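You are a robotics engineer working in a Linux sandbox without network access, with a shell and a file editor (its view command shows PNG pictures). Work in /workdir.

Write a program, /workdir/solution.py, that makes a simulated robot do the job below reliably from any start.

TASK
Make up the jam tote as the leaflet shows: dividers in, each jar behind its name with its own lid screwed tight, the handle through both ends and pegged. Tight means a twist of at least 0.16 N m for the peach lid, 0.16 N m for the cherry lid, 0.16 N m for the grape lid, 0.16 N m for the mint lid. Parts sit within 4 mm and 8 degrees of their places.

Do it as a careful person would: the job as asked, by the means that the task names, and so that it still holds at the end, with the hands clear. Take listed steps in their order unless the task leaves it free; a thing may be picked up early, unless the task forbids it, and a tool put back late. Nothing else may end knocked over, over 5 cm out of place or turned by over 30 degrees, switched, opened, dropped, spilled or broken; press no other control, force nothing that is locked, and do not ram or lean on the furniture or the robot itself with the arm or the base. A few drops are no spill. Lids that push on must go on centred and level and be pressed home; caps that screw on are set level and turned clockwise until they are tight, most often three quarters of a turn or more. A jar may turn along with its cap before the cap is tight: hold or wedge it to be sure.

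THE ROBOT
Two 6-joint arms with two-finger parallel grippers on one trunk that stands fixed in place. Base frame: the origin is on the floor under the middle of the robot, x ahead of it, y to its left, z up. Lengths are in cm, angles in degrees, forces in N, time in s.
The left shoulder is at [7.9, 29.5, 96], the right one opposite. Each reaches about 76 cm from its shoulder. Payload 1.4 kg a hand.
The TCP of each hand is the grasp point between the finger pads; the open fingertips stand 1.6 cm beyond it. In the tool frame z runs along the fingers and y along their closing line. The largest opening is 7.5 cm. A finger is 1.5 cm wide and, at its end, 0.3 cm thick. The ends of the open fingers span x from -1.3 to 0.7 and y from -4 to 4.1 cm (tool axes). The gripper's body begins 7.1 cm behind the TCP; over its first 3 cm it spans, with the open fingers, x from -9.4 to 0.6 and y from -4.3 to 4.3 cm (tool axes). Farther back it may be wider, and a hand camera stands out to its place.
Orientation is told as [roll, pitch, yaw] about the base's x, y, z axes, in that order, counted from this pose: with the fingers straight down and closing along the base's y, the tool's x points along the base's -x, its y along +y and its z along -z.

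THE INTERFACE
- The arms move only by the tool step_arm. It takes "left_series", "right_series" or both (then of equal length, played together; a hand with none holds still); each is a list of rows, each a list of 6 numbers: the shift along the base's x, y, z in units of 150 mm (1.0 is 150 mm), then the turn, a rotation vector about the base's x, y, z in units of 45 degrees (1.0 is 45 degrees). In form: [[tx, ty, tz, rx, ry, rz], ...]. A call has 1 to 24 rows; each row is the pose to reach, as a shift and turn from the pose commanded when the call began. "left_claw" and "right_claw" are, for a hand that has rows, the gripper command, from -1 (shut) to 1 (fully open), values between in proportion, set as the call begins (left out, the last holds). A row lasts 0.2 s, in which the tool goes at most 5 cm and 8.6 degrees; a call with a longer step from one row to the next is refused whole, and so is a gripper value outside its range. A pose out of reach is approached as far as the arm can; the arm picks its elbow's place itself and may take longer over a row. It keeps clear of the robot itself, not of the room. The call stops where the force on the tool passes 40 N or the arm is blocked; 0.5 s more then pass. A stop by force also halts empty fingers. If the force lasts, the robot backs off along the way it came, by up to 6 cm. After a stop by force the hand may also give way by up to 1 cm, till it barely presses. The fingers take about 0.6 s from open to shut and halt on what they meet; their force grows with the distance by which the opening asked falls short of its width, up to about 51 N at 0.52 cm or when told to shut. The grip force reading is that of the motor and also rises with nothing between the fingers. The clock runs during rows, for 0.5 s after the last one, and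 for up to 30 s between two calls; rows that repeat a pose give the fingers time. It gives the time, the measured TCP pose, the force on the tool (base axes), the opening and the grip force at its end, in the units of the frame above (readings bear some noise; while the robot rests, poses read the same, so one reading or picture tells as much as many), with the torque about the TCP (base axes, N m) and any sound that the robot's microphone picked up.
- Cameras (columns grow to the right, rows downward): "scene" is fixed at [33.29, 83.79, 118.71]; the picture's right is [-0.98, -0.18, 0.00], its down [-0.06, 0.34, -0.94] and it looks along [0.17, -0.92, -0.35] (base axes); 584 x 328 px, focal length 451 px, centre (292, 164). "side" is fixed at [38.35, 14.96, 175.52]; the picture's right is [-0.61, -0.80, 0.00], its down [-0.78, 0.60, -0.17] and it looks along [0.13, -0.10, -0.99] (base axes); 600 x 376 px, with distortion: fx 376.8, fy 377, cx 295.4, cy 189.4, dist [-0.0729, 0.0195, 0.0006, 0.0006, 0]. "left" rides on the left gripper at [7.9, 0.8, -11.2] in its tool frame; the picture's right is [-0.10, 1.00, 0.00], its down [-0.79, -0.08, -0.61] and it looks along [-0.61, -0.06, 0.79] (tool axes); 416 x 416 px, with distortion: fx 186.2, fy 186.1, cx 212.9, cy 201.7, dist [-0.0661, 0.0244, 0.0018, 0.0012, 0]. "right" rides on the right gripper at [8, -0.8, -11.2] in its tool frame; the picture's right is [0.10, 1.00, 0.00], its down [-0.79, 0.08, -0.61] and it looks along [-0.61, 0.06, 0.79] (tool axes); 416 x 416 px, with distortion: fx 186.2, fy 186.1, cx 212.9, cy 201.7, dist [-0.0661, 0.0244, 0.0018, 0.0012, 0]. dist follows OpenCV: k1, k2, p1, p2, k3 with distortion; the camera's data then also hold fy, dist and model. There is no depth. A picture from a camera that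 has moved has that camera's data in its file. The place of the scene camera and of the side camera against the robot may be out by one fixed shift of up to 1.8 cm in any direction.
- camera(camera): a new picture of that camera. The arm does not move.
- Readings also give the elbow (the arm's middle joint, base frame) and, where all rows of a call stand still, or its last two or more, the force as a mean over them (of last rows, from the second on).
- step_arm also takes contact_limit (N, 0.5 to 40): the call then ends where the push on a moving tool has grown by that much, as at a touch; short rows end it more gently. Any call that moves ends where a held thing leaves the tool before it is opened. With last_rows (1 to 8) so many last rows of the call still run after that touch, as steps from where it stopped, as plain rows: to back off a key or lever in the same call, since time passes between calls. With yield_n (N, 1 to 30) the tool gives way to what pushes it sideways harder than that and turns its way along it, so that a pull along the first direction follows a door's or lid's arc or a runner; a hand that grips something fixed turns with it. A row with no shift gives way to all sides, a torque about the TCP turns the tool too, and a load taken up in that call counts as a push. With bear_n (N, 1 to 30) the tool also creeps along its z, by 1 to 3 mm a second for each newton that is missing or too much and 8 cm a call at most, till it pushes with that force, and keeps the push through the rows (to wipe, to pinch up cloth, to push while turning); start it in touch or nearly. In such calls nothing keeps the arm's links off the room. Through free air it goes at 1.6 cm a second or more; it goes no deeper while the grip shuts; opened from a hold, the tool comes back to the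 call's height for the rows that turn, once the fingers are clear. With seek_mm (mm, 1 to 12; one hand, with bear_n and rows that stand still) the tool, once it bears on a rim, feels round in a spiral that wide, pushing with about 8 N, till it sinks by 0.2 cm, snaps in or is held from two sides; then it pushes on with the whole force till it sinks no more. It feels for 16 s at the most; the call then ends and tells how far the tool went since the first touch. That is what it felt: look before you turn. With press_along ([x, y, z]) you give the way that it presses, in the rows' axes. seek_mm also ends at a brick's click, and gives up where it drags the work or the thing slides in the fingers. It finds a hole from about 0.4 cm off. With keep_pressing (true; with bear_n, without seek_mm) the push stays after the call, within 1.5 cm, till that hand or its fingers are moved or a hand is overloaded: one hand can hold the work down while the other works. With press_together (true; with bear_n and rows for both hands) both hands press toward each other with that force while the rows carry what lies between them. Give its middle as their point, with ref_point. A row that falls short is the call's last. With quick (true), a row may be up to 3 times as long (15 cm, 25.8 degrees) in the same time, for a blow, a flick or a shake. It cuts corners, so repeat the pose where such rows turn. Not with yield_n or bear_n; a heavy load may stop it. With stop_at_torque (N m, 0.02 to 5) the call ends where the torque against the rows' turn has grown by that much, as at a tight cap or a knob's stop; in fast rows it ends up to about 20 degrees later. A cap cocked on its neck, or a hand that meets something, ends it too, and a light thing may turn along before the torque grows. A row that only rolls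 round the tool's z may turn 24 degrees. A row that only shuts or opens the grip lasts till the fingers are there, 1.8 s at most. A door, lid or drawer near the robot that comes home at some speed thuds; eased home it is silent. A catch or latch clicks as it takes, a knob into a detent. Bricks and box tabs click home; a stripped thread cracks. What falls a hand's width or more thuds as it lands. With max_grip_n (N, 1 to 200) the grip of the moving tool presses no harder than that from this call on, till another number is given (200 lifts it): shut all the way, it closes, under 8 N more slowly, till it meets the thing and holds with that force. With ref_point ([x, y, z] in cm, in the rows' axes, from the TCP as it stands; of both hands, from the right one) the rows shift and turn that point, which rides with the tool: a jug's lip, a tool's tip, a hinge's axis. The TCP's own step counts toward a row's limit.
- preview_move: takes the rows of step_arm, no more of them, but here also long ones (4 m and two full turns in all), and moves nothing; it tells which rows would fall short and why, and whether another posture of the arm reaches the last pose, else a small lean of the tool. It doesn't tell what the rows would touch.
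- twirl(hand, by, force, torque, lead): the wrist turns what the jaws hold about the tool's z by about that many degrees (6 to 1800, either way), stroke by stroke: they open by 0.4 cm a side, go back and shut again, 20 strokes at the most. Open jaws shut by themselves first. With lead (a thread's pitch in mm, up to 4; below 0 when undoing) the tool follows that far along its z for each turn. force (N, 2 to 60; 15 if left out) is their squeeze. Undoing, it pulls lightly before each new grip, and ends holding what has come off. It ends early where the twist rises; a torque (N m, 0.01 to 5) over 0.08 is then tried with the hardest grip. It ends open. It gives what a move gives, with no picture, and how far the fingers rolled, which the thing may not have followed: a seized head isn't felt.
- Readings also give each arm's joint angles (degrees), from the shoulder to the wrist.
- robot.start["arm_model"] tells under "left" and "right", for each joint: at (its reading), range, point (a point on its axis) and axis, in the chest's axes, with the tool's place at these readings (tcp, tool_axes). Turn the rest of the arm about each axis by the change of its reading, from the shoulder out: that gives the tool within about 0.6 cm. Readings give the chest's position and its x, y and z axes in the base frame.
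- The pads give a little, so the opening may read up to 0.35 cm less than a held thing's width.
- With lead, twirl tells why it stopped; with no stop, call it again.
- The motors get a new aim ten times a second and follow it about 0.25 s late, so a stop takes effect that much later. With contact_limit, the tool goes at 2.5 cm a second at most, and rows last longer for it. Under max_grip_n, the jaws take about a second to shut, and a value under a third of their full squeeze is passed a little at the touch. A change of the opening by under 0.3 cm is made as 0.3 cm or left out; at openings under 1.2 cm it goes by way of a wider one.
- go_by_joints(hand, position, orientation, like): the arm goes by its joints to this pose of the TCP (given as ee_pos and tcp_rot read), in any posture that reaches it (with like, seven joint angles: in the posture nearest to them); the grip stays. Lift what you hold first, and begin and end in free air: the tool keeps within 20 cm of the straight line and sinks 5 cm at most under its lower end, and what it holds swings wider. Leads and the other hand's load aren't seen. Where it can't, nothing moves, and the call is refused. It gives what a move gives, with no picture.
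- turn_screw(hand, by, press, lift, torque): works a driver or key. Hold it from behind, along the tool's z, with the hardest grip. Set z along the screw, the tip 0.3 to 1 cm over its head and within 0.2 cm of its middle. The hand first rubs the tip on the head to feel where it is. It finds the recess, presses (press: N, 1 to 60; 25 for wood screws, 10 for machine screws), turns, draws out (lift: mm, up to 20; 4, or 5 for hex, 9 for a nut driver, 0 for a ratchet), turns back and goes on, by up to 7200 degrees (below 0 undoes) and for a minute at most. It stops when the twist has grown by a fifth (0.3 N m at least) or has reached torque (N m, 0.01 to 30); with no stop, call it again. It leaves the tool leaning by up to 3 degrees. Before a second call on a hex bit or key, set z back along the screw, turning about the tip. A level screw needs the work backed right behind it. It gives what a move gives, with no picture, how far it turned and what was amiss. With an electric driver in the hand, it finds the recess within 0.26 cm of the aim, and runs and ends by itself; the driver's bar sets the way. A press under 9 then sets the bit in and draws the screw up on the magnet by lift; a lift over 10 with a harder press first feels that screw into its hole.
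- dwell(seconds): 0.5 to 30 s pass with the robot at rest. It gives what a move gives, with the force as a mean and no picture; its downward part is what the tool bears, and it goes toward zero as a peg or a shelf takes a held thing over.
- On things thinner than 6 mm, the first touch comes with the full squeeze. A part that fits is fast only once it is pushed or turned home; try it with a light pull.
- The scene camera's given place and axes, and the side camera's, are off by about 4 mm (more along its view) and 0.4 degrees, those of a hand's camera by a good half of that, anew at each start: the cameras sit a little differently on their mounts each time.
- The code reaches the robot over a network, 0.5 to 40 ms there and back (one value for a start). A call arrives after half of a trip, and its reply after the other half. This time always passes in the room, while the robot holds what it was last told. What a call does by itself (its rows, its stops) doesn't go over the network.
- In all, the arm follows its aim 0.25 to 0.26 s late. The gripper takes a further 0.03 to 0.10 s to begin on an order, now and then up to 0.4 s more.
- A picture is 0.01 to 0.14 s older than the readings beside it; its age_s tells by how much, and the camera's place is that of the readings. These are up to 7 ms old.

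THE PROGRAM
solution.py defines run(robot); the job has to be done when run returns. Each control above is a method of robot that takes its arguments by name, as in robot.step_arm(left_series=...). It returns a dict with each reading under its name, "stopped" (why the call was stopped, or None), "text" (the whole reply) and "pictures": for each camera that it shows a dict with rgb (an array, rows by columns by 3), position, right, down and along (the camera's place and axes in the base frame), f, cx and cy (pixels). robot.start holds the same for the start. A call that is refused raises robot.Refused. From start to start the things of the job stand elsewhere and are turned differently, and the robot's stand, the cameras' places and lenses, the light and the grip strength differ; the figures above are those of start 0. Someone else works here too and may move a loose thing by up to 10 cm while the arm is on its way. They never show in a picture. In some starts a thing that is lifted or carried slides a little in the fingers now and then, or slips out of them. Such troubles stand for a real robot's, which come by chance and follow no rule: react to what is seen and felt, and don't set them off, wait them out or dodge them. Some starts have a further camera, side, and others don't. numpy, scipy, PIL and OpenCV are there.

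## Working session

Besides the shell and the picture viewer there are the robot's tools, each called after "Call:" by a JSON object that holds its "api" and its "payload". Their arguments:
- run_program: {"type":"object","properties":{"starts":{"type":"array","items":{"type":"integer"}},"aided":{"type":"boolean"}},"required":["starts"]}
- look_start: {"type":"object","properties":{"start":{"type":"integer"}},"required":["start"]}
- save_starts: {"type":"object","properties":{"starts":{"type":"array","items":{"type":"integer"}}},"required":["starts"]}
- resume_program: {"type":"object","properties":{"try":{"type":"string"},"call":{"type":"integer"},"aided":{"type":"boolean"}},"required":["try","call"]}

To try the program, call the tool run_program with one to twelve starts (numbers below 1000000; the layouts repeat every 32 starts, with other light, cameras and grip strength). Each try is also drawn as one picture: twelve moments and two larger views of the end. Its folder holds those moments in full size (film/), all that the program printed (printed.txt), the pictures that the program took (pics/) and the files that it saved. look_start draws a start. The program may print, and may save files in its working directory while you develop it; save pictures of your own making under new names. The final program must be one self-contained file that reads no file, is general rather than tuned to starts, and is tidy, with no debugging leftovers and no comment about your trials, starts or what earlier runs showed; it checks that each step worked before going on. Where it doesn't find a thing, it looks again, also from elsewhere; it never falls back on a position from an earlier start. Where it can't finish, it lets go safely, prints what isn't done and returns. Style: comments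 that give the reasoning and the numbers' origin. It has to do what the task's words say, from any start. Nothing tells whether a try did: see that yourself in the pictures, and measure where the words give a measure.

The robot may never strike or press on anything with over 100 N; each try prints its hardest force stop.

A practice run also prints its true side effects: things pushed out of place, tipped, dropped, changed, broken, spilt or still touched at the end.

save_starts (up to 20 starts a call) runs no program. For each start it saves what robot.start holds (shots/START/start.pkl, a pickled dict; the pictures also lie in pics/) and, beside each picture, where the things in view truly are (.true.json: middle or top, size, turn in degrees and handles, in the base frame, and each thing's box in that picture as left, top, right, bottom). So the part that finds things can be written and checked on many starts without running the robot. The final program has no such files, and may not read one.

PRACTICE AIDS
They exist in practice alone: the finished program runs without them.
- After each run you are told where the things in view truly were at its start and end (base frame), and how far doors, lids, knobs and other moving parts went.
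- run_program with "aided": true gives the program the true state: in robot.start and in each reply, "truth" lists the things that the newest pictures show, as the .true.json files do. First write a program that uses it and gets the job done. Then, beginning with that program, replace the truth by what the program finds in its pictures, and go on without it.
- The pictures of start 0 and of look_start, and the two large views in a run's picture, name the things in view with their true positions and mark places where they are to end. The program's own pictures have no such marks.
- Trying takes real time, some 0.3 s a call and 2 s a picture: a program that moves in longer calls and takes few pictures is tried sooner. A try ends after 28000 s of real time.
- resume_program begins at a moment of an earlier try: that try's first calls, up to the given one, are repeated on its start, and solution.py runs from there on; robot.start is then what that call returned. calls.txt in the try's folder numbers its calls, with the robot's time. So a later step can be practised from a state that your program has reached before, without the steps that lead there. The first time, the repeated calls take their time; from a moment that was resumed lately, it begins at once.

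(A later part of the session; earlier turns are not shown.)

```bash
cd /workdir && ls -la . src tools tmp runs && cat src/10_math.py
```

```text
.:
total 52
drwxr-xr-x  9 agent agent  4096 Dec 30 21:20 .
drwxr-xr-x 22 root  root   4096 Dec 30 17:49 ..
drwxr-xr-x  2 agent agent  4096 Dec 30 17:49 pics
drwxr-xr-x 14 agent agent  4096 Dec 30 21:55 runs
drwxr-xr-x 34 agent agent  4096 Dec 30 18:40 shots
-rw-r--r--  1 agent agent 10154 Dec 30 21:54 solution.py
drwxr-xr-x  2 agent agent  4096 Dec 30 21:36 src
drwxr-xr-x  3 agent agent  4096 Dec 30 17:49 start0
drwxr-xr-x  2 agent agent  4096 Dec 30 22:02 tmp
drwxr-xr-x  2 agent agent  4096 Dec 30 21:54 tools

runs:
total 56
drwxr-xr-x 14 agent agent 4096 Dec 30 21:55 .
drwxr-xr-x  9 agent agent 4096 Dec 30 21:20 ..
drwxr-xr-x  3 agent agent 4096 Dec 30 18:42 003_start9
drwxr-xr-x  4 agent agent 4096 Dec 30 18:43 004_start0
drwxr-xr-x  4 agent agent 4096 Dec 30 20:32 005_start0
drwxr-xr-x  4 agent agent 4096 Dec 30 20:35 006_start0
drwxr-xr-x  4 agent agent 4096 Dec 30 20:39 007_start0
drwxr-xr-x  4 agent agent 4096 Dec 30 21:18 008_start0
drwxr-xr-x  4 agent agent 4096 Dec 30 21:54 009_start0
drwxr-xr-x  4 agent agent 4096 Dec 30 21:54 009_start1
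drwxr-xr-x  4 agent agent 4096 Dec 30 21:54 009_start2
drwxr-xr-x  4 agent agent 4096 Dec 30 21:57 010_start0
drwxr-xr-x  4 agent agent 4096 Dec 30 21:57 010_start1
drwxr-xr-x  4 agent agent 4096 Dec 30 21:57 010_start2

src:
total 52
drwxr-xr-x 2 agent agent  4096 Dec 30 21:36 .
drwxr-xr-x 9 agent agent  4096 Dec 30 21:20 ..
-rw-r--r-- 1 agent agent  2515 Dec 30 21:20 10_math.py
-rw-r--r-- 1 agent agent  7199 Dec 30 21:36 20_shapes.py
-rw-r--r-- 1 agent agent  5701 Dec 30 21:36 30_things.py
-rw-r--r-- 1 agent agent 14307 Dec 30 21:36 40_vision.py
-rw-r--r-- 1 agent agent  4570 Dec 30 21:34 50_kinematics.py

tmp:
total 25188
drwxr-xr-x 2 agent agent    4096 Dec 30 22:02 .
drwxr-xr-x 9 agent agent    4096 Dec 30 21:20 ..
-rw-r--r-- 1 agent agent 2028783 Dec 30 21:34 a.png
-rw-r--r-- 1 agent agent    1555 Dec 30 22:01 a2.py
-rw-r--r-- 1 agent agent    1085 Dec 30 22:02 a3.py
-rw-r--r-- 1 agent agent 2857200 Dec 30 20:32 b.png
-rw-r--r-- 1 agent agent    2419 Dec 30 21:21 ba.py
-rw-r--r-- 1 agent agent 3022846 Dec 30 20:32 c.png
-rw-r--r-- 1 agent agent    4442 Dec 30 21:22 cams.pkl
-rw-r--r-- 1 agent agent     435 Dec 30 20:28 chk.py
-rw-r--r-- 1 agent agent    1781 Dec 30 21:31 e1.py
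-rw-r--r-- 1 agent agent    1921 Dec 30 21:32 e2.py
-rw-r--r-- 1 agent agent   53220 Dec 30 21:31 err.pkl
-rw-r--r-- 1 agent agent    2461 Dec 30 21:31 f1.py
-rw-r--r-- 1 agent agent    1555 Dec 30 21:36 feas.py
-rw-r--r-- 1 agent agent     580 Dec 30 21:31 fing.json
-rw-r--r-- 1 agent agent     901 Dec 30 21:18 fr.py
-rw-r--r-- 1 agent agent     849 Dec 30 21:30 g1.py
-rw-r--r-- 1 agent agent    2027 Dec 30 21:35 g2.py
-rw-r--r-- 1 agent agent    1703 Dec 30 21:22 geo.json
-rw-r--r-- 1 agent agent 1359020 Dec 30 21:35 glass.png
-rw-r--r-- 1 agent agent     572 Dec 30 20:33 gv.py
-rw-r--r-- 1 agent agent     655 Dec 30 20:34 gv.txt
-rw-r--r-- 1 agent agent 2928680 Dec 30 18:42 hands.png
-rw-r--r-- 1 agent agent 1364276 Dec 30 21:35 jam.png
-rw-r--r-- 1 agent agent    1358 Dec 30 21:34 k1.py
-rw-r--r-- 1 agent agent     616 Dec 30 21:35 o1
-rw-r--r-- 1 agent agent     355 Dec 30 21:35 o2
-rw-r--r-- 1 agent agent 3803077 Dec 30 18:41 scene0.png
-rw-r--r-- 1 agent agent     422 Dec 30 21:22 show.py
-rw-r--r-- 1 agent agent 4079088 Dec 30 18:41 side0.png
-rw-r--r-- 1 agent agent 4172872 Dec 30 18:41 side1.png
-rw-r--r-- 1 agent agent    1365 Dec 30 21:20 t1.py
-rw-r--r-- 1 agent agent    1360 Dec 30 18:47 views.txt
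-rw-r--r-- 1 agent agent     707 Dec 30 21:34 z.py

tools:
total 48
drwxr-xr-x 2 agent agent 4096 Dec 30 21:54 .
drwxr-xr-x 9 agent agent 4096 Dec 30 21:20 ..
-rw-r--r-- 1 agent agent 1510 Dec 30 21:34 dev.py
-rw-r--r-- 1 agent agent 2655 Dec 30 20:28 explib.py
-rw-r--r-- 1 agent agent 2306 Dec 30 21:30 fitp.py
-rw-r--r-- 1 agent agent 1838 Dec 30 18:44 kin.py
-rw-r--r-- 1 agent agent  646 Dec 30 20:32 mont.py
-rw-r--r-- 1 agent agent 3514 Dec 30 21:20 pmodel.py
-rw-r--r-- 1 agent agent  656 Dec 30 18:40 summ.py
-rw-r--r-- 1 agent agent  877 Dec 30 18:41 summ2.py
-rw-r--r-- 1 agent agent 3325 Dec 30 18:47 views.py
-rw-r--r-- 1 agent agent 3069 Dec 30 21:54 x2.py
import itertools

import cv2
import numpy as np
from scipy.spatial.transform import Rotation

# ---------------------------------------------------------------- poses
# Lengths are in cm. A pose is a 4 x 4 matrix; a twist is (shift, rotation vector in radians).

EX, EY, EZ = np.eye(3)
FINGERS_DOWN = np.diag([-1.0, 1.0, -1.0])  # the tool's axes at roll = pitch = yaw = 0
DEG = np.pi / 180


def unit(v):
    v = np.asarray(v, float)
    return v / (np.linalg.norm(v, axis=-1, keepdims=True) + 1e-12)


def norm(v):
    return float(np.linalg.norm(v))


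def turn(axis, degrees):
    """Rotation matrix about a unit axis."""
    x, y, z = axis
    c, s = np.cos(degrees * DEG), np.sin(degrees * DEG)
    k = 1 - c
    return np.array([[c + x * x * k, x * y * k - z * s, x * z * k + y * s],
                     [y * x * k + z * s, c + y * y * k, y * z * k - x * s],
                     [z * x * k - y * s, z * y * k + x * s, c + z * z * k]])


def exp_rot(v):
    return turn(unit(v), norm(v) / DEG)


def log_rot(R):
    v = np.array([R[2, 1] - R[1, 2], R[0, 2] - R[2, 0], R[1, 0] - R[0, 1]]) / 2
    s, c = norm(v), (np.trace(R) - 1) / 2
    if s < 1e-6:
        return v if c > 0 else Rotation.from_matrix(R).as_rotvec()
    return v / s * np.arctan2(s, c)


def pose(p=(0, 0, 0), R=None):
    T = np.eye(4)
    T[:3, 3] = p
    if R is not None:
        T[:3, :3] = R
    return T


def inv(T):
    return pose(-T[:3, :3].T @ T[:3, 3], T[:3, :3].T)


def apply(T, points):
    return np.asarray(points, float) @ T[:3, :3].T + T[:3, 3]


def shifted(T, shift):
    return pose(shift) @ T


def about(point, R):
    """The motion that turns by R about a point."""
    return pose(point - R @ point, R)


def twist(A, B):
    """The twist that takes pose A to pose B."""
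    return np.r_[B[:3, 3] - A[:3, 3], log_rot(B[:3, :3] @ A[:3, :3].T)]


def twisted(T, x):
    return pose(T[:3, 3] + x[:3], exp_rot(x[3:]) @ T[:3, :3])


def square(R):
    """The rotation nearest to a matrix of rounded figures."""
    u, _, v = np.linalg.svd(R)
    return u @ v


def angle(a, b):
    return float(np.arccos(np.clip(unit(a) @ unit(b), -1, 1))) / DEG


def heading(v):
    return float(np.arctan2(v[1], v[0])) / DEG


def wrap(degrees, period=360):
    return (degrees + period / 2) % period - period / 2


def align(a, b):
    """The smallest rotation that takes direction a to direction b."""
    return turn(unit(np.cross(a, b)), angle(a, b))


def flat(x, y, yaw=0.0, z=0.0):
    return pose((x, y, z), turn(EZ, yaw))
```

```bash
cd /workdir && cat src/20_shapes.py src/30_things.py
```

```text
# ---------------------------------------------------------------- shapes
# Every thing is modelled as a few convex solids. They serve to predict the edges that a camera
# sees, to tell what hides what, and to keep the arm clear.

# Colours as (log red/green, log blue/green), which light and shade change little.
COLOURS = {"board": (-0.24, 0.27), "wood": (0.24, -0.48), "walnut": (0.40, -0.17),
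           "peg": (0.08, -0.17), "table": (0.04, -0.12), "grey": (0.02, 0.02),
           "peach": (0.52, -0.80), "cherry": (1.10, 0.05), "grape": (0.42, 0.78),
           "mint": (-0.62, -0.55), "peach jam": (0.48, -0.95), "cherry jam": (0.95, 0.05),
           "grape jam": (0.32, 0.50), "mint jam": (-0.45, -0.85), "unknown": (0, 0)}
MATERIAL = {name: i for i, name in enumerate(COLOURS)}
CHROMA = np.array(list(COLOURS.values()), np.float32)
UNKNOWN = MATERIAL["unknown"]
EDGE_STEP = 0.12  # between edge samples: under 2 px at the nearest working distance


class Shape:
    def __init__(self):
        self.solids, self.points, self.tangents, self.cones, self.corners = [], [], [], [], []

    def line(self, a, b):
        n = max(1, int(norm(b - a) / EDGE_STEP + 0.37))
        self.points.append(a + np.outer((np.arange(n) + 0.5) / n, b - a))
        self.tangents.append(np.tile(unit(b - a), (n, 1)))

    def loft(self, A, B, material, edges=True):
        """The convex solid between two outlines with equally many corners."""
        A, B = np.array(A, float), np.array(B, float)
        A1, B1 = np.roll(A, -1, 0), np.roll(B, -1, 0)
        normals = unit(np.vstack([np.cross(A, A1).sum(0), np.cross(B, B1).sum(0),
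                                  np.cross(B1 - A, B - A1)]))
        corners = np.vstack([A, B])
        on_face = np.vstack([A[:1], B[:1], A])
        normals *= np.sign(((on_face - corners.mean(0)) * normals).sum(1))[:, None]
        self.solids.append((normals, (corners @ normals.T).max(0), MATERIAL[material]))
        self.corners.append(corners)
        if edges:
            for a, b in zip(np.vstack([A, B, A]), np.vstack([A1, B1, B])):
                self.line(a, b)
        return self

    def box(self, x, y, z, material, edges=True):
        ring = [(x[0], y[0]), (x[1], y[0]), (x[1], y[1]), (x[0], y[1])]
        return self.loft(*[[(a, b, c) for a, b in ring] for c in z], material, edges)

    def plate(self, outline, y, material, edges=True):
        """An outline in x and z, extruded along y."""
        return self.loft(*[[(a, b, c) for a, c in outline] for b in y], material, edges)

    def circle(self, radius, z, at=(0, 0)):
        a = np.linspace(0, 2 * np.pi, int(2 * np.pi * radius / EDGE_STEP + 0.37), endpoint=False)
        self.points.append(np.c_[at[0] + radius * np.cos(a), at[1] + radius * np.sin(a), np.full_like(a, z)])
        self.tangents.append(np.c_[-np.sin(a), np.cos(a), 0 * a])

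    def lathe(self, profile, material, edges=True, at=(0, 0)):
        """A round solid about z from (radius, z) pairs."""
        a = np.arange(24) * np.pi / 12
        ring = lambda r, z: np.c_[at[0] + r * np.cos(a), at[1] + r * np.sin(a), np.full(24, z)]
        for low, high in zip(profile, profile[1:]):
            self.loft(ring(*low), ring(*high), material, False)
            if edges:
                self.cones.append(low + high)
        for r, z in profile if edges else ():
            self.circle(r, z)
        return self

    def done(self):
        most = max(len(s[1]) for s in self.solids)
        self.normals = np.array([np.resize(s[0], (most, 3)) for s in self.solids], np.float32)
        self.offsets = np.array([np.resize(s[1], most) for s in self.solids], np.float32)
        self.materials = np.array([s[2] for s in self.solids])
        self.points = np.vstack(self.points + [np.zeros((0, 3))])
        self.tangents = np.vstack(self.tangents + [np.zeros((0, 3))])
        self.low = np.array([c.min(0) for c in self.corners])
        self.high = np.array([c.max(0) for c in self.corners])
        self.middle = (self.low.min(0) + self.high.max(0)) / 2
        self.radius = norm(self.high.max(0) - self.middle)
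        return self

    def edges(self, eye):
        """Edge samples and their directions, with the outlines of round solids as seen from eye."""
        points, tangents = [self.points], [self.tangents]
        for r0, z0, r1, z1 in self.cones:
            touch = (r0 + (r1 - r0) / (z1 - z0) * (eye[2] - z0)) / (np.hypot(*eye[:2]) + 1e-9)
            n = max(1, int((z1 - z0) / EDGE_STEP + 0.37))
            for side in (-1, 1) if abs(touch) < 1 else ():
                a = np.arctan2(eye[1], eye[0]) + side * np.arccos(touch)
                out = np.array([np.cos(a), np.sin(a), 0])
                low, high = r0 * out + z0 * EZ, r1 * out + z1 * EZ
                points.append(low + np.outer((np.arange(n) + 0.5) / n, high - low))
                tangents.append(np.tile(unit(high - low), (n, 1)))
        return np.vstack(points), np.vstack(tangents)

    def cast(self, eye, rays):
        """For rays from eye: the distance to the first hit (inf for none), its material and normal."""
        far = np.full(len(rays), np.inf)
        material, normal = np.full(len(rays), UNKNOWN), np.zeros((len(rays), 3))
        rays = rays.astype(np.float32)
        for normals, offsets, kind, low, high in zip(self.normals, self.offsets, self.materials,
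                                                     self.low, self.high):
            to, size = (low + high) / 2 - eye, norm(high - low) / 2
            slack = to @ to - size * size
            near = np.flatnonzero(rays @ to > np.sqrt(slack)) if slack > 0 else np.arange(len(rays))
            if not len(near):
                continue
            slope = rays[near] @ normals.T
            slope[np.abs(slope) < 1e-9] = 1e-9
            t = (offsets - normals @ eye).astype(np.float32) / slope
            entries = np.where(slope < 0, t, -np.inf)
            face = entries.argmax(1)
            entry = entries[np.arange(len(near)), face]
            hit = (entry > 0) & (entry < np.where(slope > 0, t, np.inf).min(1)) & (entry < far[near])
            k = near[hit]
            far[k], material[k], normal[k] = entry[hit], kind, normals[face[hit]]
        return far, material, normal

    def distance(self, points, reach):
        """How far points lie outside the shape, a little short of the truth off its corners.
        Points farther off than their reach may read as infinitely far."""
        far = np.full(len(points), np.inf)
        near = np.flatnonzero(box_distance(points, self.low.min(0), self.high.max(0)) < reach)
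        for normals, offsets, low, high in zip(self.normals, self.offsets, self.low, self.high) if len(near) else ():
            boxed = box_distance(points[near], low, high)
            close = boxed < reach[near]
            k = near[close]
            far[k] = np.minimum(far[k], np.maximum((points[k] @ normals.T - offsets).max(1), boxed[close]))
        return far


def box_distance(points, low, high):
    out = np.maximum(low - points, points - high)
    beyond = np.maximum(out, 0)
    return np.sqrt((beyond * beyond).sum(1)) + np.minimum(out.max(1), 0)


def pm(half):
    return -half, half


# ---------------------------------------------------------------- the kit
# Sizes were measured in close-up pictures. Each part's origin is the middle of its underside
# (the bar's is its centre); the tote's long side is its y, and its names face -x.

FLAVOURS = ("peach", "cherry", "grape", "mint")  # along the name plates, from +y to -y
CELL_Y = dict(zip(FLAVOURS, (7.95, 2.65, -2.65, -7.95)))
SLOT_Y = (5.3, -5.3)
FLOOR_Z, WALL_Z, POST_Z = 0.6, 3.8, 12.6
POST_IN, POST_OUT = 10.4, 11.2
HOLE_Z = 10.7  # middle of the posts' holes, which are 0.1 wider than the bar on each side
BAR_HALF = np.array([0.7, 13.7, 0.6])
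PEG_Y = 11.95  # the bar's peg holes
JAR_R, JAR_H, LID_R, LID_H = 2.2, 5.2, 2.3, 1.2
HEAD_R, SHAFT_R, SHAFT_H, PEG_H = 0.65, 0.25, 1.8, 3.3
DIVIDER_HALF, DIVIDER_T, DIVIDER_H = 2.8, 0.4, 3.2


def tote_shape():
    s = Shape().box(pm(2.45), pm(POST_IN), (0, FLOOR_Z), "wood")
    s.box(pm(2.45), pm(0.2), (FLOOR_Z, WALL_Z), "wood")
    for k in (-1, 1):
        end = (k * POST_IN, k * POST_OUT)
        s.plate([(-3.25, 0), (3.25, 0), (3.25, WALL_Z), (1.8, 5), (-1.8, 5), (-3.25, WALL_Z)], end, "wood")
        for z in ((5, HOLE_Z - 0.7), (HOLE_Z + 0.7, POST_Z)):
            s.box(pm(1.8), end, z, "wood")
        for x in ((-1.8, -0.8), (0.8, 1.8)):
            s.box(x, end, (HOLE_Z - 0.7, HOLE_Z + 0.7), "wood")
        s.box((k * 2.88, k * 3.25), pm(POST_IN), (0, WALL_Z), "wood")
        for y in ((-POST_IN, -5.6), pm(5.0), (5.6, POST_IN)):  # the slots lie between these
            s.box((k * 2.45, k * 2.88), y, (FLOOR_Z, WALL_Z), "wood")
    for flavour, y in zip(FLAVOURS, (7.8, 2.6, -2.6, -7.8)):
        s.box((-3.26, -3.25), (y - 2.35, y + 2.35), (0.87, 3.06), flavour)
    return s.done()


def board_shape():
    """The board, origin on its top, with the peg block, the divider stands and the bar's rests."""
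    s = Shape().box(pm(16.93), pm(26.43), (-0.8, 0), "board")
    s.box((-11.7, -9.3), (-9.6, -2.4), (0, 2.0), "wood")
    for y, k in itertools.product((2.5, 7.5), (-1, 1)):
        s.box((-12.5, -8.5), (y + k * 0.42, y + k * 0.8), (0, 0.97), "board")
    for y in (-12.5, 4.5):
        s.box((9.8, 13.2), (y - 0.5, y + 0.5), (0, 1.2), "board")
    return s.done()


def bar_shape():
    ring = lambda w, y, h: [(-w, y, -h), (w, y, -h), (w, y, h), (-w, y, h)]
    w, tip, h = BAR_HALF
    s = Shape().loft(ring(w, 0.55 - tip, h), ring(w, tip - 0.55, h), "walnut")
    for k in (-1, 1):
        s.loft(ring(w, k * (tip - 0.55), h), ring(w - 0.2, k * tip, h - 0.2), "walnut")
        for z in (-h, h):
            s.lathe([(0.34, z - 0.003), (0.34, z + 0.003)], "unknown", False, (0, k * PEG_Y))
            s.circle(0.34, z, (0, k * PEG_Y))
    return s.done()


def jar_shape(flavour):
    """What shows of a jar: the glass is too faint, so the jam inside and the label's borders."""
    s = Shape().lathe([(1.86, 0.4), (1.99, 0.8), (1.99, 3.35), (1.65, 4.42)], flavour + " jam")
    s.lathe([(JAR_R, 1.45), (JAR_R, 2.75)], "unknown", False)
    s.circle(JAR_R, 1.45)
    s.circle(JAR_R, 2.75)
    return s.done()


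TOTE, BOARD, BAR = tote_shape(), board_shape(), bar_shape()
DIVIDER = Shape().box(pm(DIVIDER_HALF), pm(DIVIDER_T / 2), (0, DIVIDER_H), "walnut").done()
PEG = Shape().lathe([(SHAFT_R, 0), (SHAFT_R, SHAFT_H)], "peg").lathe([(0.645, SHAFT_H), (0.645, 3.23)], "peg").done()
JARS = {f: jar_shape(f) for f in FLAVOURS}
GLASS = Shape().lathe([(JAR_R, 0), (JAR_R, 3.65), (1.95, 4.2), (1.95, JAR_H)], "unknown").done()
LIDS = {f: Shape().lathe([(2.26, 0), (2.26, LID_H)], f).done() for f in FLAVOURS}

# ---------------------------------------------------------------- the gripper
# A finger's sections, measured with the other hand's camera: tool z, back edge x, and the inner
# and outer face's y beyond the pad. Its front edge, toward the camera, is straight.

FINGER_FRONT = 0.63
FINGER_SECTIONS = np.array([(1.45, -0.48, 0.0, 0.31), (0.2, -1.62, 0.0, 0.53), (-1.2, -2.87, 0.08, 0.76),
                            (-2.8, -4.29, 0.17, 1.41), (-4.3, -6.01, 0.26, 2.03), (-5.5, -8.67, 0.33, 2.51)])
WIDEST = 7.5


def finger_shape(k):
    s = Shape()
    rings = [[(back, k * inner, z), (FINGER_FRONT, k * inner, z), (FINGER_FRONT, k * outer, z), (back, k * outer, z)]
             for z, back, inner, outer in FINGER_SECTIONS]
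    for a, b in zip(rings, rings[1:]):
        s.loft(a, b, "grey")
    return s.done()


def finger_balls():
    """Balls (x, y, z, radius) that fill the finger on the +y side; points mark its edges."""
    balls = []
    for z in (1.55, 1.2, 0.8, 0.4, 0.0, -0.5, -1.1, -1.8, -2.6, -3.5, -4.5, -5.5, -6.4):
        back, inner, outer = (np.interp(-z, -FINGER_SECTIONS[:, 0], c) for c in FINGER_SECTIONS.T[1:])
        r = (outer - inner) / 2 * (z < 1.5)
        n = int((FINGER_FRONT - back - 2 * r) / (0.3 + r)) + 2
        balls += [(x, (inner + outer) / 2, z, r) for x in np.linspace(back + r, FINGER_FRONT - r, n)]
        balls += [(x, outer, z, 0) for x in (back, FINGER_FRONT)]
    return np.array(balls)


FINGERS = {k: finger_shape(k) for k in (-1, 1)}
PALM = Shape().box((-9.4, 0.8), pm(6.5), (-9, -5.52), "grey").box((-7.4, -1.4), pm(3), (-20, -9), "grey").done()
FINGER_BALLS = finger_balls()
# The body (as the robot's description gives it), its motor, and the camera on its stalk.
BODY_BALLS = np.array([(x, y, -8.4, 1.9) for x in np.linspace(-8, -0.8, 4) for y in np.linspace(-3.1, 3.1, 4)]
                      + [(-4.4, 0, z, 3.3) for z in (-11, -14, -17)]
                      + [(x, 0, -11 - 0.2 * x, 1.0) for x in (0, 2, 4, 6)] + [(9.6, 0, -12.7, 2.4)])


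def hand_balls(gap):
    finger = FINGER_BALLS + (0, gap / 2, 0, 0)
    return np.vstack([finger, finger * (1, -1, 1, 1), BODY_BALLS])
```

```bash
cd /workdir && cat src/40_vision.py src/50_kinematics.py
```

```text
# ---------------------------------------------------------------- seeing
# The joint readings are degrees off, so each picture is matched against the edges of the model.
# That gives the true pose of the hand and of the things in view, relative to each other.


GAMMA = 2.2  # pictures are blurred in linear light, so edges are located there


class Picture:
    def __init__(self, data):
        self.rgb = np.ascontiguousarray(data["rgb"][..., :3], np.float32)
        self.focal = np.array([data["f"], data.get("fy", data["f"])], float)
        self.centre = np.array([data["cx"], data["cy"]], float) - 0.5  # whole numbers at pixel centres
        self.dist = np.array(data.get("dist", np.zeros(5)), float)
        self.size = np.array(self.rgb.shape[1::-1])
        self.told = pose(data["position"], square(np.array([data["right"], data["down"], data["along"]]).T))

    def project(self, points):
        """Pixels of points in the camera's frame; far outside the picture for points out of view."""
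        seen = points[..., 2] > 0.5
        xy = points[..., :2] / np.where(seen, points[..., 2], 1)[..., None]
        x, y = xy[..., 0], xy[..., 1]
        r2 = x * x + y * y
        k1, k2, p1, p2, k3 = self.dist
        gain = 1 + r2 * (k1 + r2 * (k2 + r2 * k3))
        bent = np.stack([x * gain + 2 * p1 * x * y + p2 * (r2 + 2 * x * x),
                         y * gain + p1 * (r2 + 2 * y * y) + 2 * p2 * x * y], -1)
        return np.where((seen & (r2 < 3))[..., None], bent * self.focal + self.centre, -1e4)

    def rays(self, pixels):
        K = np.array([[self.focal[0], 0, self.centre[0]], [0, self.focal[1], self.centre[1]], [0, 0, 1]])
        xy = cv2.undistortPoints(np.asarray(pixels, float).reshape(-1, 1, 2), K, self.dist)[:, 0]
        return unit(np.c_[xy, np.ones(len(xy))])

    def inside(self, pixels, border=3):
        return ((pixels > border) & (pixels < self.size - 1 - border)).all(-1)

    def colours(self, pixels):
        """Interpolated colours at a two-dimensional array of pixels."""
        return cv2.remap(self.rgb, pixels.astype(np.float32), None, cv2.INTER_LINEAR,
                         borderMode=cv2.BORDER_REPLICATE)


def chroma(rgb):
    logs = np.log(rgb + 12)  # the offset keeps grain in dark places from reading as colour
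    return logs[..., [0, 2]] - logs[..., 1:2]


def likeness(seen, wanted):
    """0 to 1: how well a chroma fits a material's, which glare may pale and shade may deepen."""
    size = (wanted * wanted).sum(-1) + 1e-6
    scale = np.clip((seen * wanted).sum(-1) / size, 0.4, 1.6)
    miss = ((seen - scale[..., None] * wanted) ** 2).sum(-1)
    return np.exp(-0.5 * miss / (0.085 + 0.17 * scale * np.sqrt(size)) ** 2)


def cast(scene, camera, rays):
    """First hits of rays (camera frame) among (shape, pose) pairs: distance, material, normal, owner."""
    far, owner = np.full(len(rays), np.inf), np.full(len(rays), -1)
    material, normal = np.full(len(rays), UNKNOWN), np.zeros((len(rays), 3))
    for i, (shape, T) in enumerate(scene):
        local = inv(T) @ camera
        f, m, n = shape.cast(local[:3, 3], rays @ local[:3, :3].T)
        k = f < far
        far[k], material[k], normal[k], owner[k] = f[k], m[k], n[k] @ T[:3, :3].T, i
    return far, material, normal, owner


class Edges:
    """Samples of the model's edges that a camera should see, with the materials on both sides."""

    def __init__(self, picture, camera, scene, wanted, spacing, clean):
        parts = []
        for i in wanted:
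            shape, T = scene[i]
            local = inv(camera) @ T
            points, tangents = shape.edges(inv(local)[:3, 3])
            seen = apply(local, points)
            pixels = picture.project(seen)
            k = np.flatnonzero(picture.inside(pixels))
            step = picture.project(seen[k] + EDGE_STEP * tangents[k] @ local[:3, :3].T) - pixels[k]
            length = np.minimum(np.linalg.norm(step, axis=1), spacing)
            keep = (np.diff(np.r_[0, np.cumsum(length) // spacing]) > 0) & (length > 0.1)
            k, along = k[keep], unit(step[keep])
            parts.append((np.full(len(k), i), k, points[k], seen[k], pixels[k], along))
        self.owner, self.index, self.local, seen, self.pixels, along = map(np.concatenate, zip(*parts))
        self.across = along[:, ::-1] * [-1, 1]
        self.sides = np.zeros((len(seen), 2), int)
        if not len(seen):
            return
        # An edge counts if nothing hides it, the surfaces on its two sides differ, and each of
        # them is at least `clean` pixels wide, so that blur does not merge it with the next edge.
        offsets = np.array([-clean, -0.35, 0.35, clean])
        probes = self.pixels[None] + offsets[:, None, None] * self.across[None]
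        far, material, normal, owner = (a.reshape(4, len(seen), *a.shape[1:])
                                        for a in cast(scene, camera, picture.rays(probes)))
        depth = np.linalg.norm(seen, axis=1)
        slack = 0.25 + 0.012 * depth
        bend = lambda a, b: np.linalg.norm(normal[a] - normal[b], axis=1)
        far = np.minimum(far, 1e3)
        visible = far[1:3].min(0) > depth - slack
        own = ((owner[1:3] == self.owner) & (far[1:3] < depth + 2 * slack)).any(0)
        differ = (material[1] != material[2]) | (bend(1, 2) > 0.5) | (np.abs(far[1] - far[2]) > 4 * slack)
        wide = ((material[0] == material[1]) & (material[3] == material[2])
                & (bend(0, 1) < 0.8) & (bend(2, 3) < 0.8))
        self.sides = material[1:3].T
        self.keep(visible & own & differ & wide)

    def keep(self, mask):
        for name in ("owner", "index", "local", "pixels", "across", "sides"):
            setattr(self, name, getattr(self, name)[mask])

    def scan(self, picture, reach):
        """Looks across each edge. Gives the offsets (px), the contrast there and a 0 to 1 score
        for how much the picture at each offset looks like that edge."""
        t = np.arange(-2 * reach - 4, 2 * reach + 5) / 2
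        line = self.pixels[:, None] + t[None, :, None] * self.across[:, None]
        along = self.across[:, None, ::-1] * [1, -1]
        profile = sum(picture.colours(line + s * along) for s in (-1.2, 0, 1.2)) / 3
        contrast = np.linalg.norm(profile[:, 6:-2] - profile[:, 2:-6], axis=2)
        score = contrast ** 2 / (contrast ** 2 + (12 + 0.12 * profile[:, 4:-4].mean(2)) ** 2)
        light = profile ** GAMMA
        contrast = np.linalg.norm(light[:, 6:-2] - light[:, 2:-6], axis=2)
        tint = chroma(profile)
        for side, seen in zip(self.sides.T, (tint[:, :-8], tint[:, 8:])):
            like = likeness(seen, CHROMA[side][:, None])
            like[side == UNKNOWN] = 0.7
            score *= 0.2 + 0.8 * like
        return t[4:-4], contrast, score * picture.inside(line[:, 4:-4], 1)


class Free:
    """An unknown pose: a correction about `point`, with prior twists `spread` (6 x n, one sigma)."""

    def __init__(self, point, spread):
        self.point, self.spread = np.array(point, float), np.array(spread, float)
        self.z = np.zeros(self.spread.shape[1])
        self.cov = self.spread @ self.spread.T

    def motion(self):
        x = self.spread @ self.z
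        return shifted(about(self.point, exp_rot(x[3:])), x[:3])

    def sigma(self, point, directions):
        """The uncertainty that is left at a point, along the worst of the given directions."""
        J = np.array([np.r_[d, np.cross(point - self.point, d)] for d in directions])
        return float(np.sqrt(np.linalg.eigvalsh(J @ self.cov @ J.T).max()))


class Placed:
    """A shape or a picture at a guessed pose, moved by a chain of unknowns (the outermost first)."""

    def __init__(self, what, guess, chain=(), name=None, measure=True):
        self.what, self.guess, self.chain, self.name, self.measure = what, guess, tuple(chain), name, measure

    @property
    def T(self):
        T = self.guess
        for free in reversed(self.chain):
            T = free.motion() @ T
        return T


class Match:
    """Fits unknown poses so that the model's edges fall on those in the pictures.
    views is a list of (placed picture, list of placed shapes)."""

    def __init__(self, views):
        self.views = views
        self.free = list({id(f): f for camera, scene in views for p in [camera] + scene for f in p.chain}.values())
        ends = np.cumsum([len(f.z) for f in self.free])
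        self.slot = {id(f): slice(end - len(f.z), end) for f, end in zip(self.free, ends)}
        self.rng = np.random.default_rng(0)

    @property
    def z(self):
        return np.concatenate([f.z for f in self.free])

    @z.setter
    def z(self, value):
        for f in self.free:
            f.z = value[self.slot[id(f)]].copy()

    def predict(self, spacing, clean):
        self.edges = [Edges(camera.what, camera.T, [(p.what, p.T) for p in scene],
                            [i for i, p in enumerate(scene) if p.measure], spacing, clean)
                      for camera, scene in self.views]

    def linearise(self):
        """Moves the samples to the present poses; gives their shift across the edge per unknown."""
        rows = []
        for (camera, scene), edges in zip(self.views, self.edges):
            world = np.zeros((len(edges.owner), 3))
            for i in np.unique(edges.owner):
                world[edges.owner == i] = apply(scene[i].T, edges.local[edges.owner == i])
            eye = camera.T
            seen = apply(inv(eye), world)
            edges.pixels = camera.what.project(seen)
            slope = np.stack([((camera.what.project(seen + 0.01 * e) - edges.pixels) * edges.across).sum(1)
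                              for e in np.eye(3)], 1) / 0.01 @ eye[:3, :3].T
            slope[~camera.what.inside(edges.pixels, -30)] = 0
            J = np.zeros((len(world), len(self.z)))
            for f in self.free:
                sign = np.array([f in p.chain for p in scene], float)[edges.owner] - (f in camera.chain)
                lever = world - apply(f.motion(), f.point)
                J[:, self.slot[id(f)]] = sign[:, None] * np.c_[slope, np.cross(lever, slope)] @ f.spread
            rows.append(J)
        return np.vstack(rows)

    def scan(self, reach):
        scans = [e.scan(camera.what, reach) for (camera, _), e in zip(self.views, self.edges) if len(e.owner)]
        return scans[0][0], np.vstack([s[1] for s in scans]), np.vstack([s[2] for s in scans])

    def search(self, only=None, scale=1.0):
        """Coarse step: tries thousands of poses from the prior against the scanned edges and
        narrows down on the best. With `only`, just those unknowns are varied."""
        self.predict(5, 1.0)
        J = self.linearise()
        vary = np.zeros(J.shape[1], bool)
        for f in only or self.free:
            vary[self.slot[id(f)]] = True
        moves = np.abs(J[:, vary]).sum(1) > 0
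        if moves.sum() < 6:
            return
        J = J[moves][:, vary]
        spread = scale * np.percentile(np.linalg.norm(J, axis=1), 75)
        reach = int(np.clip(3 * spread, 6, 45))
        score = self.scan(reach)[2][moves].astype(np.float32)
        rows, start = np.arange(len(J)) * score.shape[1], self.z[vary]
        tries = self.rng.normal(size=(2500, vary.sum())) * scale
        tries[0] = 0
        for blur in np.geomspace(max(0.3 * spread, 1.2), 1.0, 6):
            wide = cv2.dilate(score, np.ones((1, 2 * int(blur) + 1), np.uint8))
            wide = cv2.GaussianBlur(wide, (0, 1), 1.5 * blur, borderType=cv2.BORDER_CONSTANT).ravel()
            at = np.clip(np.rint(2 * (tries @ J.T + reach)), 0, score.shape[1] - 1).astype(int)
            merit = wide[at + rows].sum(1) - 0.25 * ((start + tries) ** 2).sum(1)
            best = tries[np.argsort(-merit)[:40]]
            jitter = self.rng.normal(size=(1200, 40)) @ (best - best.mean(0)) / np.sqrt(40)
            tries = np.vstack([best, best[self.rng.integers(0, 40, 1200)] + 0.5 * jitter])
        z = self.z
        z[vary] += best[0]
        self.z = z

    def refine(self, widths=(3.0, 2.0, 1.2, 0.8, 0.8)):
        """Fine step: Gauss-Newton on the sub-pixel offsets of the nearest fitting edges."""
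        for i, width in enumerate(widths):
            if i in (0, 2):
                self.predict(3, 1.8)
            J = self.linearise()
            self.offset = self.weight = self.hit = np.zeros(len(J))
            if len(J) < 3:
                return self
            t, contrast, score = self.scan(int(2.5 * width) + 2)
            left, mid, right = contrast[:, :-2], contrast[:, 1:-1], contrast[:, 2:]
            peaks = (mid >= left) & (mid > right)
            pick = (peaks * score[:, 1:-1] * np.exp(-0.5 * (t[1:-1] / (1.3 * width)) ** 2)).argmax(1)
            at = np.arange(len(J)), pick
            curve = np.minimum(left[at] - 2 * mid[at] + right[at], -1e-6)
            self.offset = t[1:-1][pick] + np.clip(0.25 * (left[at] - right[at]) / curve, -0.25, 0.25)
            quality = score[:, 1:-1][at] * peaks[at]
            z, step = self.z, np.zeros(J.shape[1])
            for _ in range(4):
                # Samples count as 0.7 px each, thrice their scatter, since neighbours err alike.
                self.weight = quality / (1 + ((self.offset - J @ step) / (0.6 * width)) ** 2) ** 2 / 0.7 ** 2
                H = (J.T * self.weight) @ J + np.eye(len(z))
                step = np.linalg.solve(H, J.T @ (self.weight * self.offset) - z)
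            self.z = z + step
            self.offset = self.offset - J @ step
            self.hit = np.minimum(quality / 0.3, 1) * np.exp(-0.5 * (self.offset / 0.7) ** 2)
        cov = np.linalg.inv(H)
        for f in self.free:
            f.cov = f.spread @ cov[self.slot[id(f)], self.slot[id(f)]] @ f.spread.T
        self.cov = cov
        return self

    def support(self, name=None, view=None):
        """The share of a thing's expected edge samples that were found, and their number."""
        chosen = np.concatenate([np.array([(name is None or p.name == name) and view in (None, k)
                                           for p in scene], bool)[edges.owner]
                                 for k, ((_, scene), edges) in enumerate(zip(self.views, self.edges))])
        return (float(self.hit[chosen].mean()) if chosen.any() else 0.0), int(chosen.sum())


# ---------------------------------------------------------------- kinematics
# Joint angles here are geometric, in degrees: azimuth, the three pitches (positive downward),
# wrist yaw and roll. All functions take one pose or a stack of them.


def turns(axis, degrees):
    """A stack of rotations about base axis 0, 1 or 2."""
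    c, s = np.cos(np.multiply(degrees, DEG)), np.sin(np.multiply(degrees, DEG))
    R = np.zeros(np.shape(c) + (3, 3))
    i, j = (axis + 1) % 3, (axis + 2) % 3
    R[..., axis, axis], R[..., i, i], R[..., j, j], R[..., i, j], R[..., j, i] = 1, c, c, -s, s
    return R


def poses(p, R):
    T = np.zeros(np.broadcast_shapes(np.shape(p)[:-1], R.shape[:-2]) + (4, 4))
    T[..., :3, :3], T[..., :3, 3], T[..., 3, 3] = R, p, 1
    return T


def aimed(course, tilt, lean=0.0):
    """Tool axes with the fingers tilted from straight down toward a course, then leant to its left."""
    return turns(2, course) @ turns(1, np.negative(tilt)) @ turns(0, lean) @ FINGERS_DOWN


class Kinematics:
    """The arm as its motors see it; lengths and limits come from the robot's own model."""

    def __init__(self, start, side):
        model = start["arm_model"][side]
        chest = pose(start["chest position"], square(np.array(start["chest axes"]).T))
        used = [i for i, (low, high) in enumerate(model["range"]) if high > low]
        points = apply(chest, np.array(model["point"])[used])
        axes = np.array(model["axis"])[used] @ chest[:3, :3].T
        tool = chest @ pose(model["tcp"], square(np.array(model["tool_axes"]).T))
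        wrist = points[5] + axes[5] * ((points[4] - points[5]) @ axes[5])  # where the last two axes meet
        self.base = np.r_[points[0, :2], points[1, 2]]
        self.lengths = np.linalg.norm(np.diff([self.base, *points[1:4], wrist], axis=0), axis=1)
        self.tip = -apply(inv(tool), wrist)
        here = self.solve(tool)[0]
        sense = np.sign((self.chain(here)[2] * axes).sum(1))
        travel = np.array(model["range"])[used] - np.array(model["at"])[used, None]
        self.low, self.high = np.sort(here[:, None] + sense[:, None] * travel).T
        self.low[2] = 14  # the controller calls a straighter elbow out of reach

    def chain(self, q):
        """The tool's pose, and a point on and the direction of each joint axis."""
        q = np.asarray(q, float)
        plane = turns(2, q[..., 0])
        out, across = plane[..., 0], plane[..., 1]
        pitch = np.cumsum(q[..., 1:4], -1)
        points = [self.base + 0 * out, self.base + self.lengths[0] * out]
        for i in range(3):
            p = pitch[..., i, None] * DEG
            points.append(points[-1] + self.lengths[i + 1] * (np.cos(p) * out - np.sin(p) * EZ))
        wrist = plane @ turns(1, pitch[..., 2] + 90)
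        R = wrist @ turns(0, q[..., 4]) @ turns(2, q[..., 5])
        axes = [plane[..., 2], across, across, across, wrist[..., 0], R[..., 2]]
        return poses(points[-1] + R @ self.tip, R), np.stack(points + points[-1:], -2), np.stack(axes, -2)

    def pose(self, q):
        return self.chain(q)[0]

    def jacobian(self, q):
        """The tool's twist per degree of each joint."""
        T, points, axes = self.chain(q)
        return np.c_[np.cross(axes, T[:3, 3] - points), axes].T * DEG

    def solve(self, T):
        """Joint angles for a pose, elbow up, and by how many cm it lies out of reach."""
        R = T[..., :3, :3]
        wrist = T[..., :3, 3] - R @ self.tip - self.base
        azimuth = np.arctan2(wrist[..., 1], wrist[..., 0]) / DEG
        local = turns(2, -azimuth) @ R
        pitch = np.arctan2(local[..., 0, 2], local[..., 2, 2]) % (2 * np.pi) - np.pi / 2
        rest = turns(1, -pitch / DEG - 90) @ local
        offset, upper, fore, last = self.lengths
        out = np.hypot(wrist[..., 0], wrist[..., 1]) - offset - last * np.cos(pitch)
        down = -wrist[..., 2] - last * np.sin(pitch)
        span = np.hypot(out, down)
        elbow = np.arccos(np.clip((span ** 2 - upper ** 2 - fore ** 2) / (2 * upper * fore), -1, 1))
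        shoulder = np.arctan2(down, out) - np.arctan2(fore * np.sin(elbow), upper + fore * np.cos(elbow))
        q = np.stack([azimuth * DEG, shoulder, elbow, pitch - shoulder - elbow,
                      np.arctan2(-rest[..., 1, 2], rest[..., 2, 2]),
                      np.arctan2(-rest[..., 0, 1], rest[..., 0, 0])], -1) / DEG
        return q, np.maximum(span - upper - fore, 0)

    def leeway(self, q):
        """Degrees to the nearest joint limit."""
        return np.minimum(q - self.low, self.high - q).min(-1)
```

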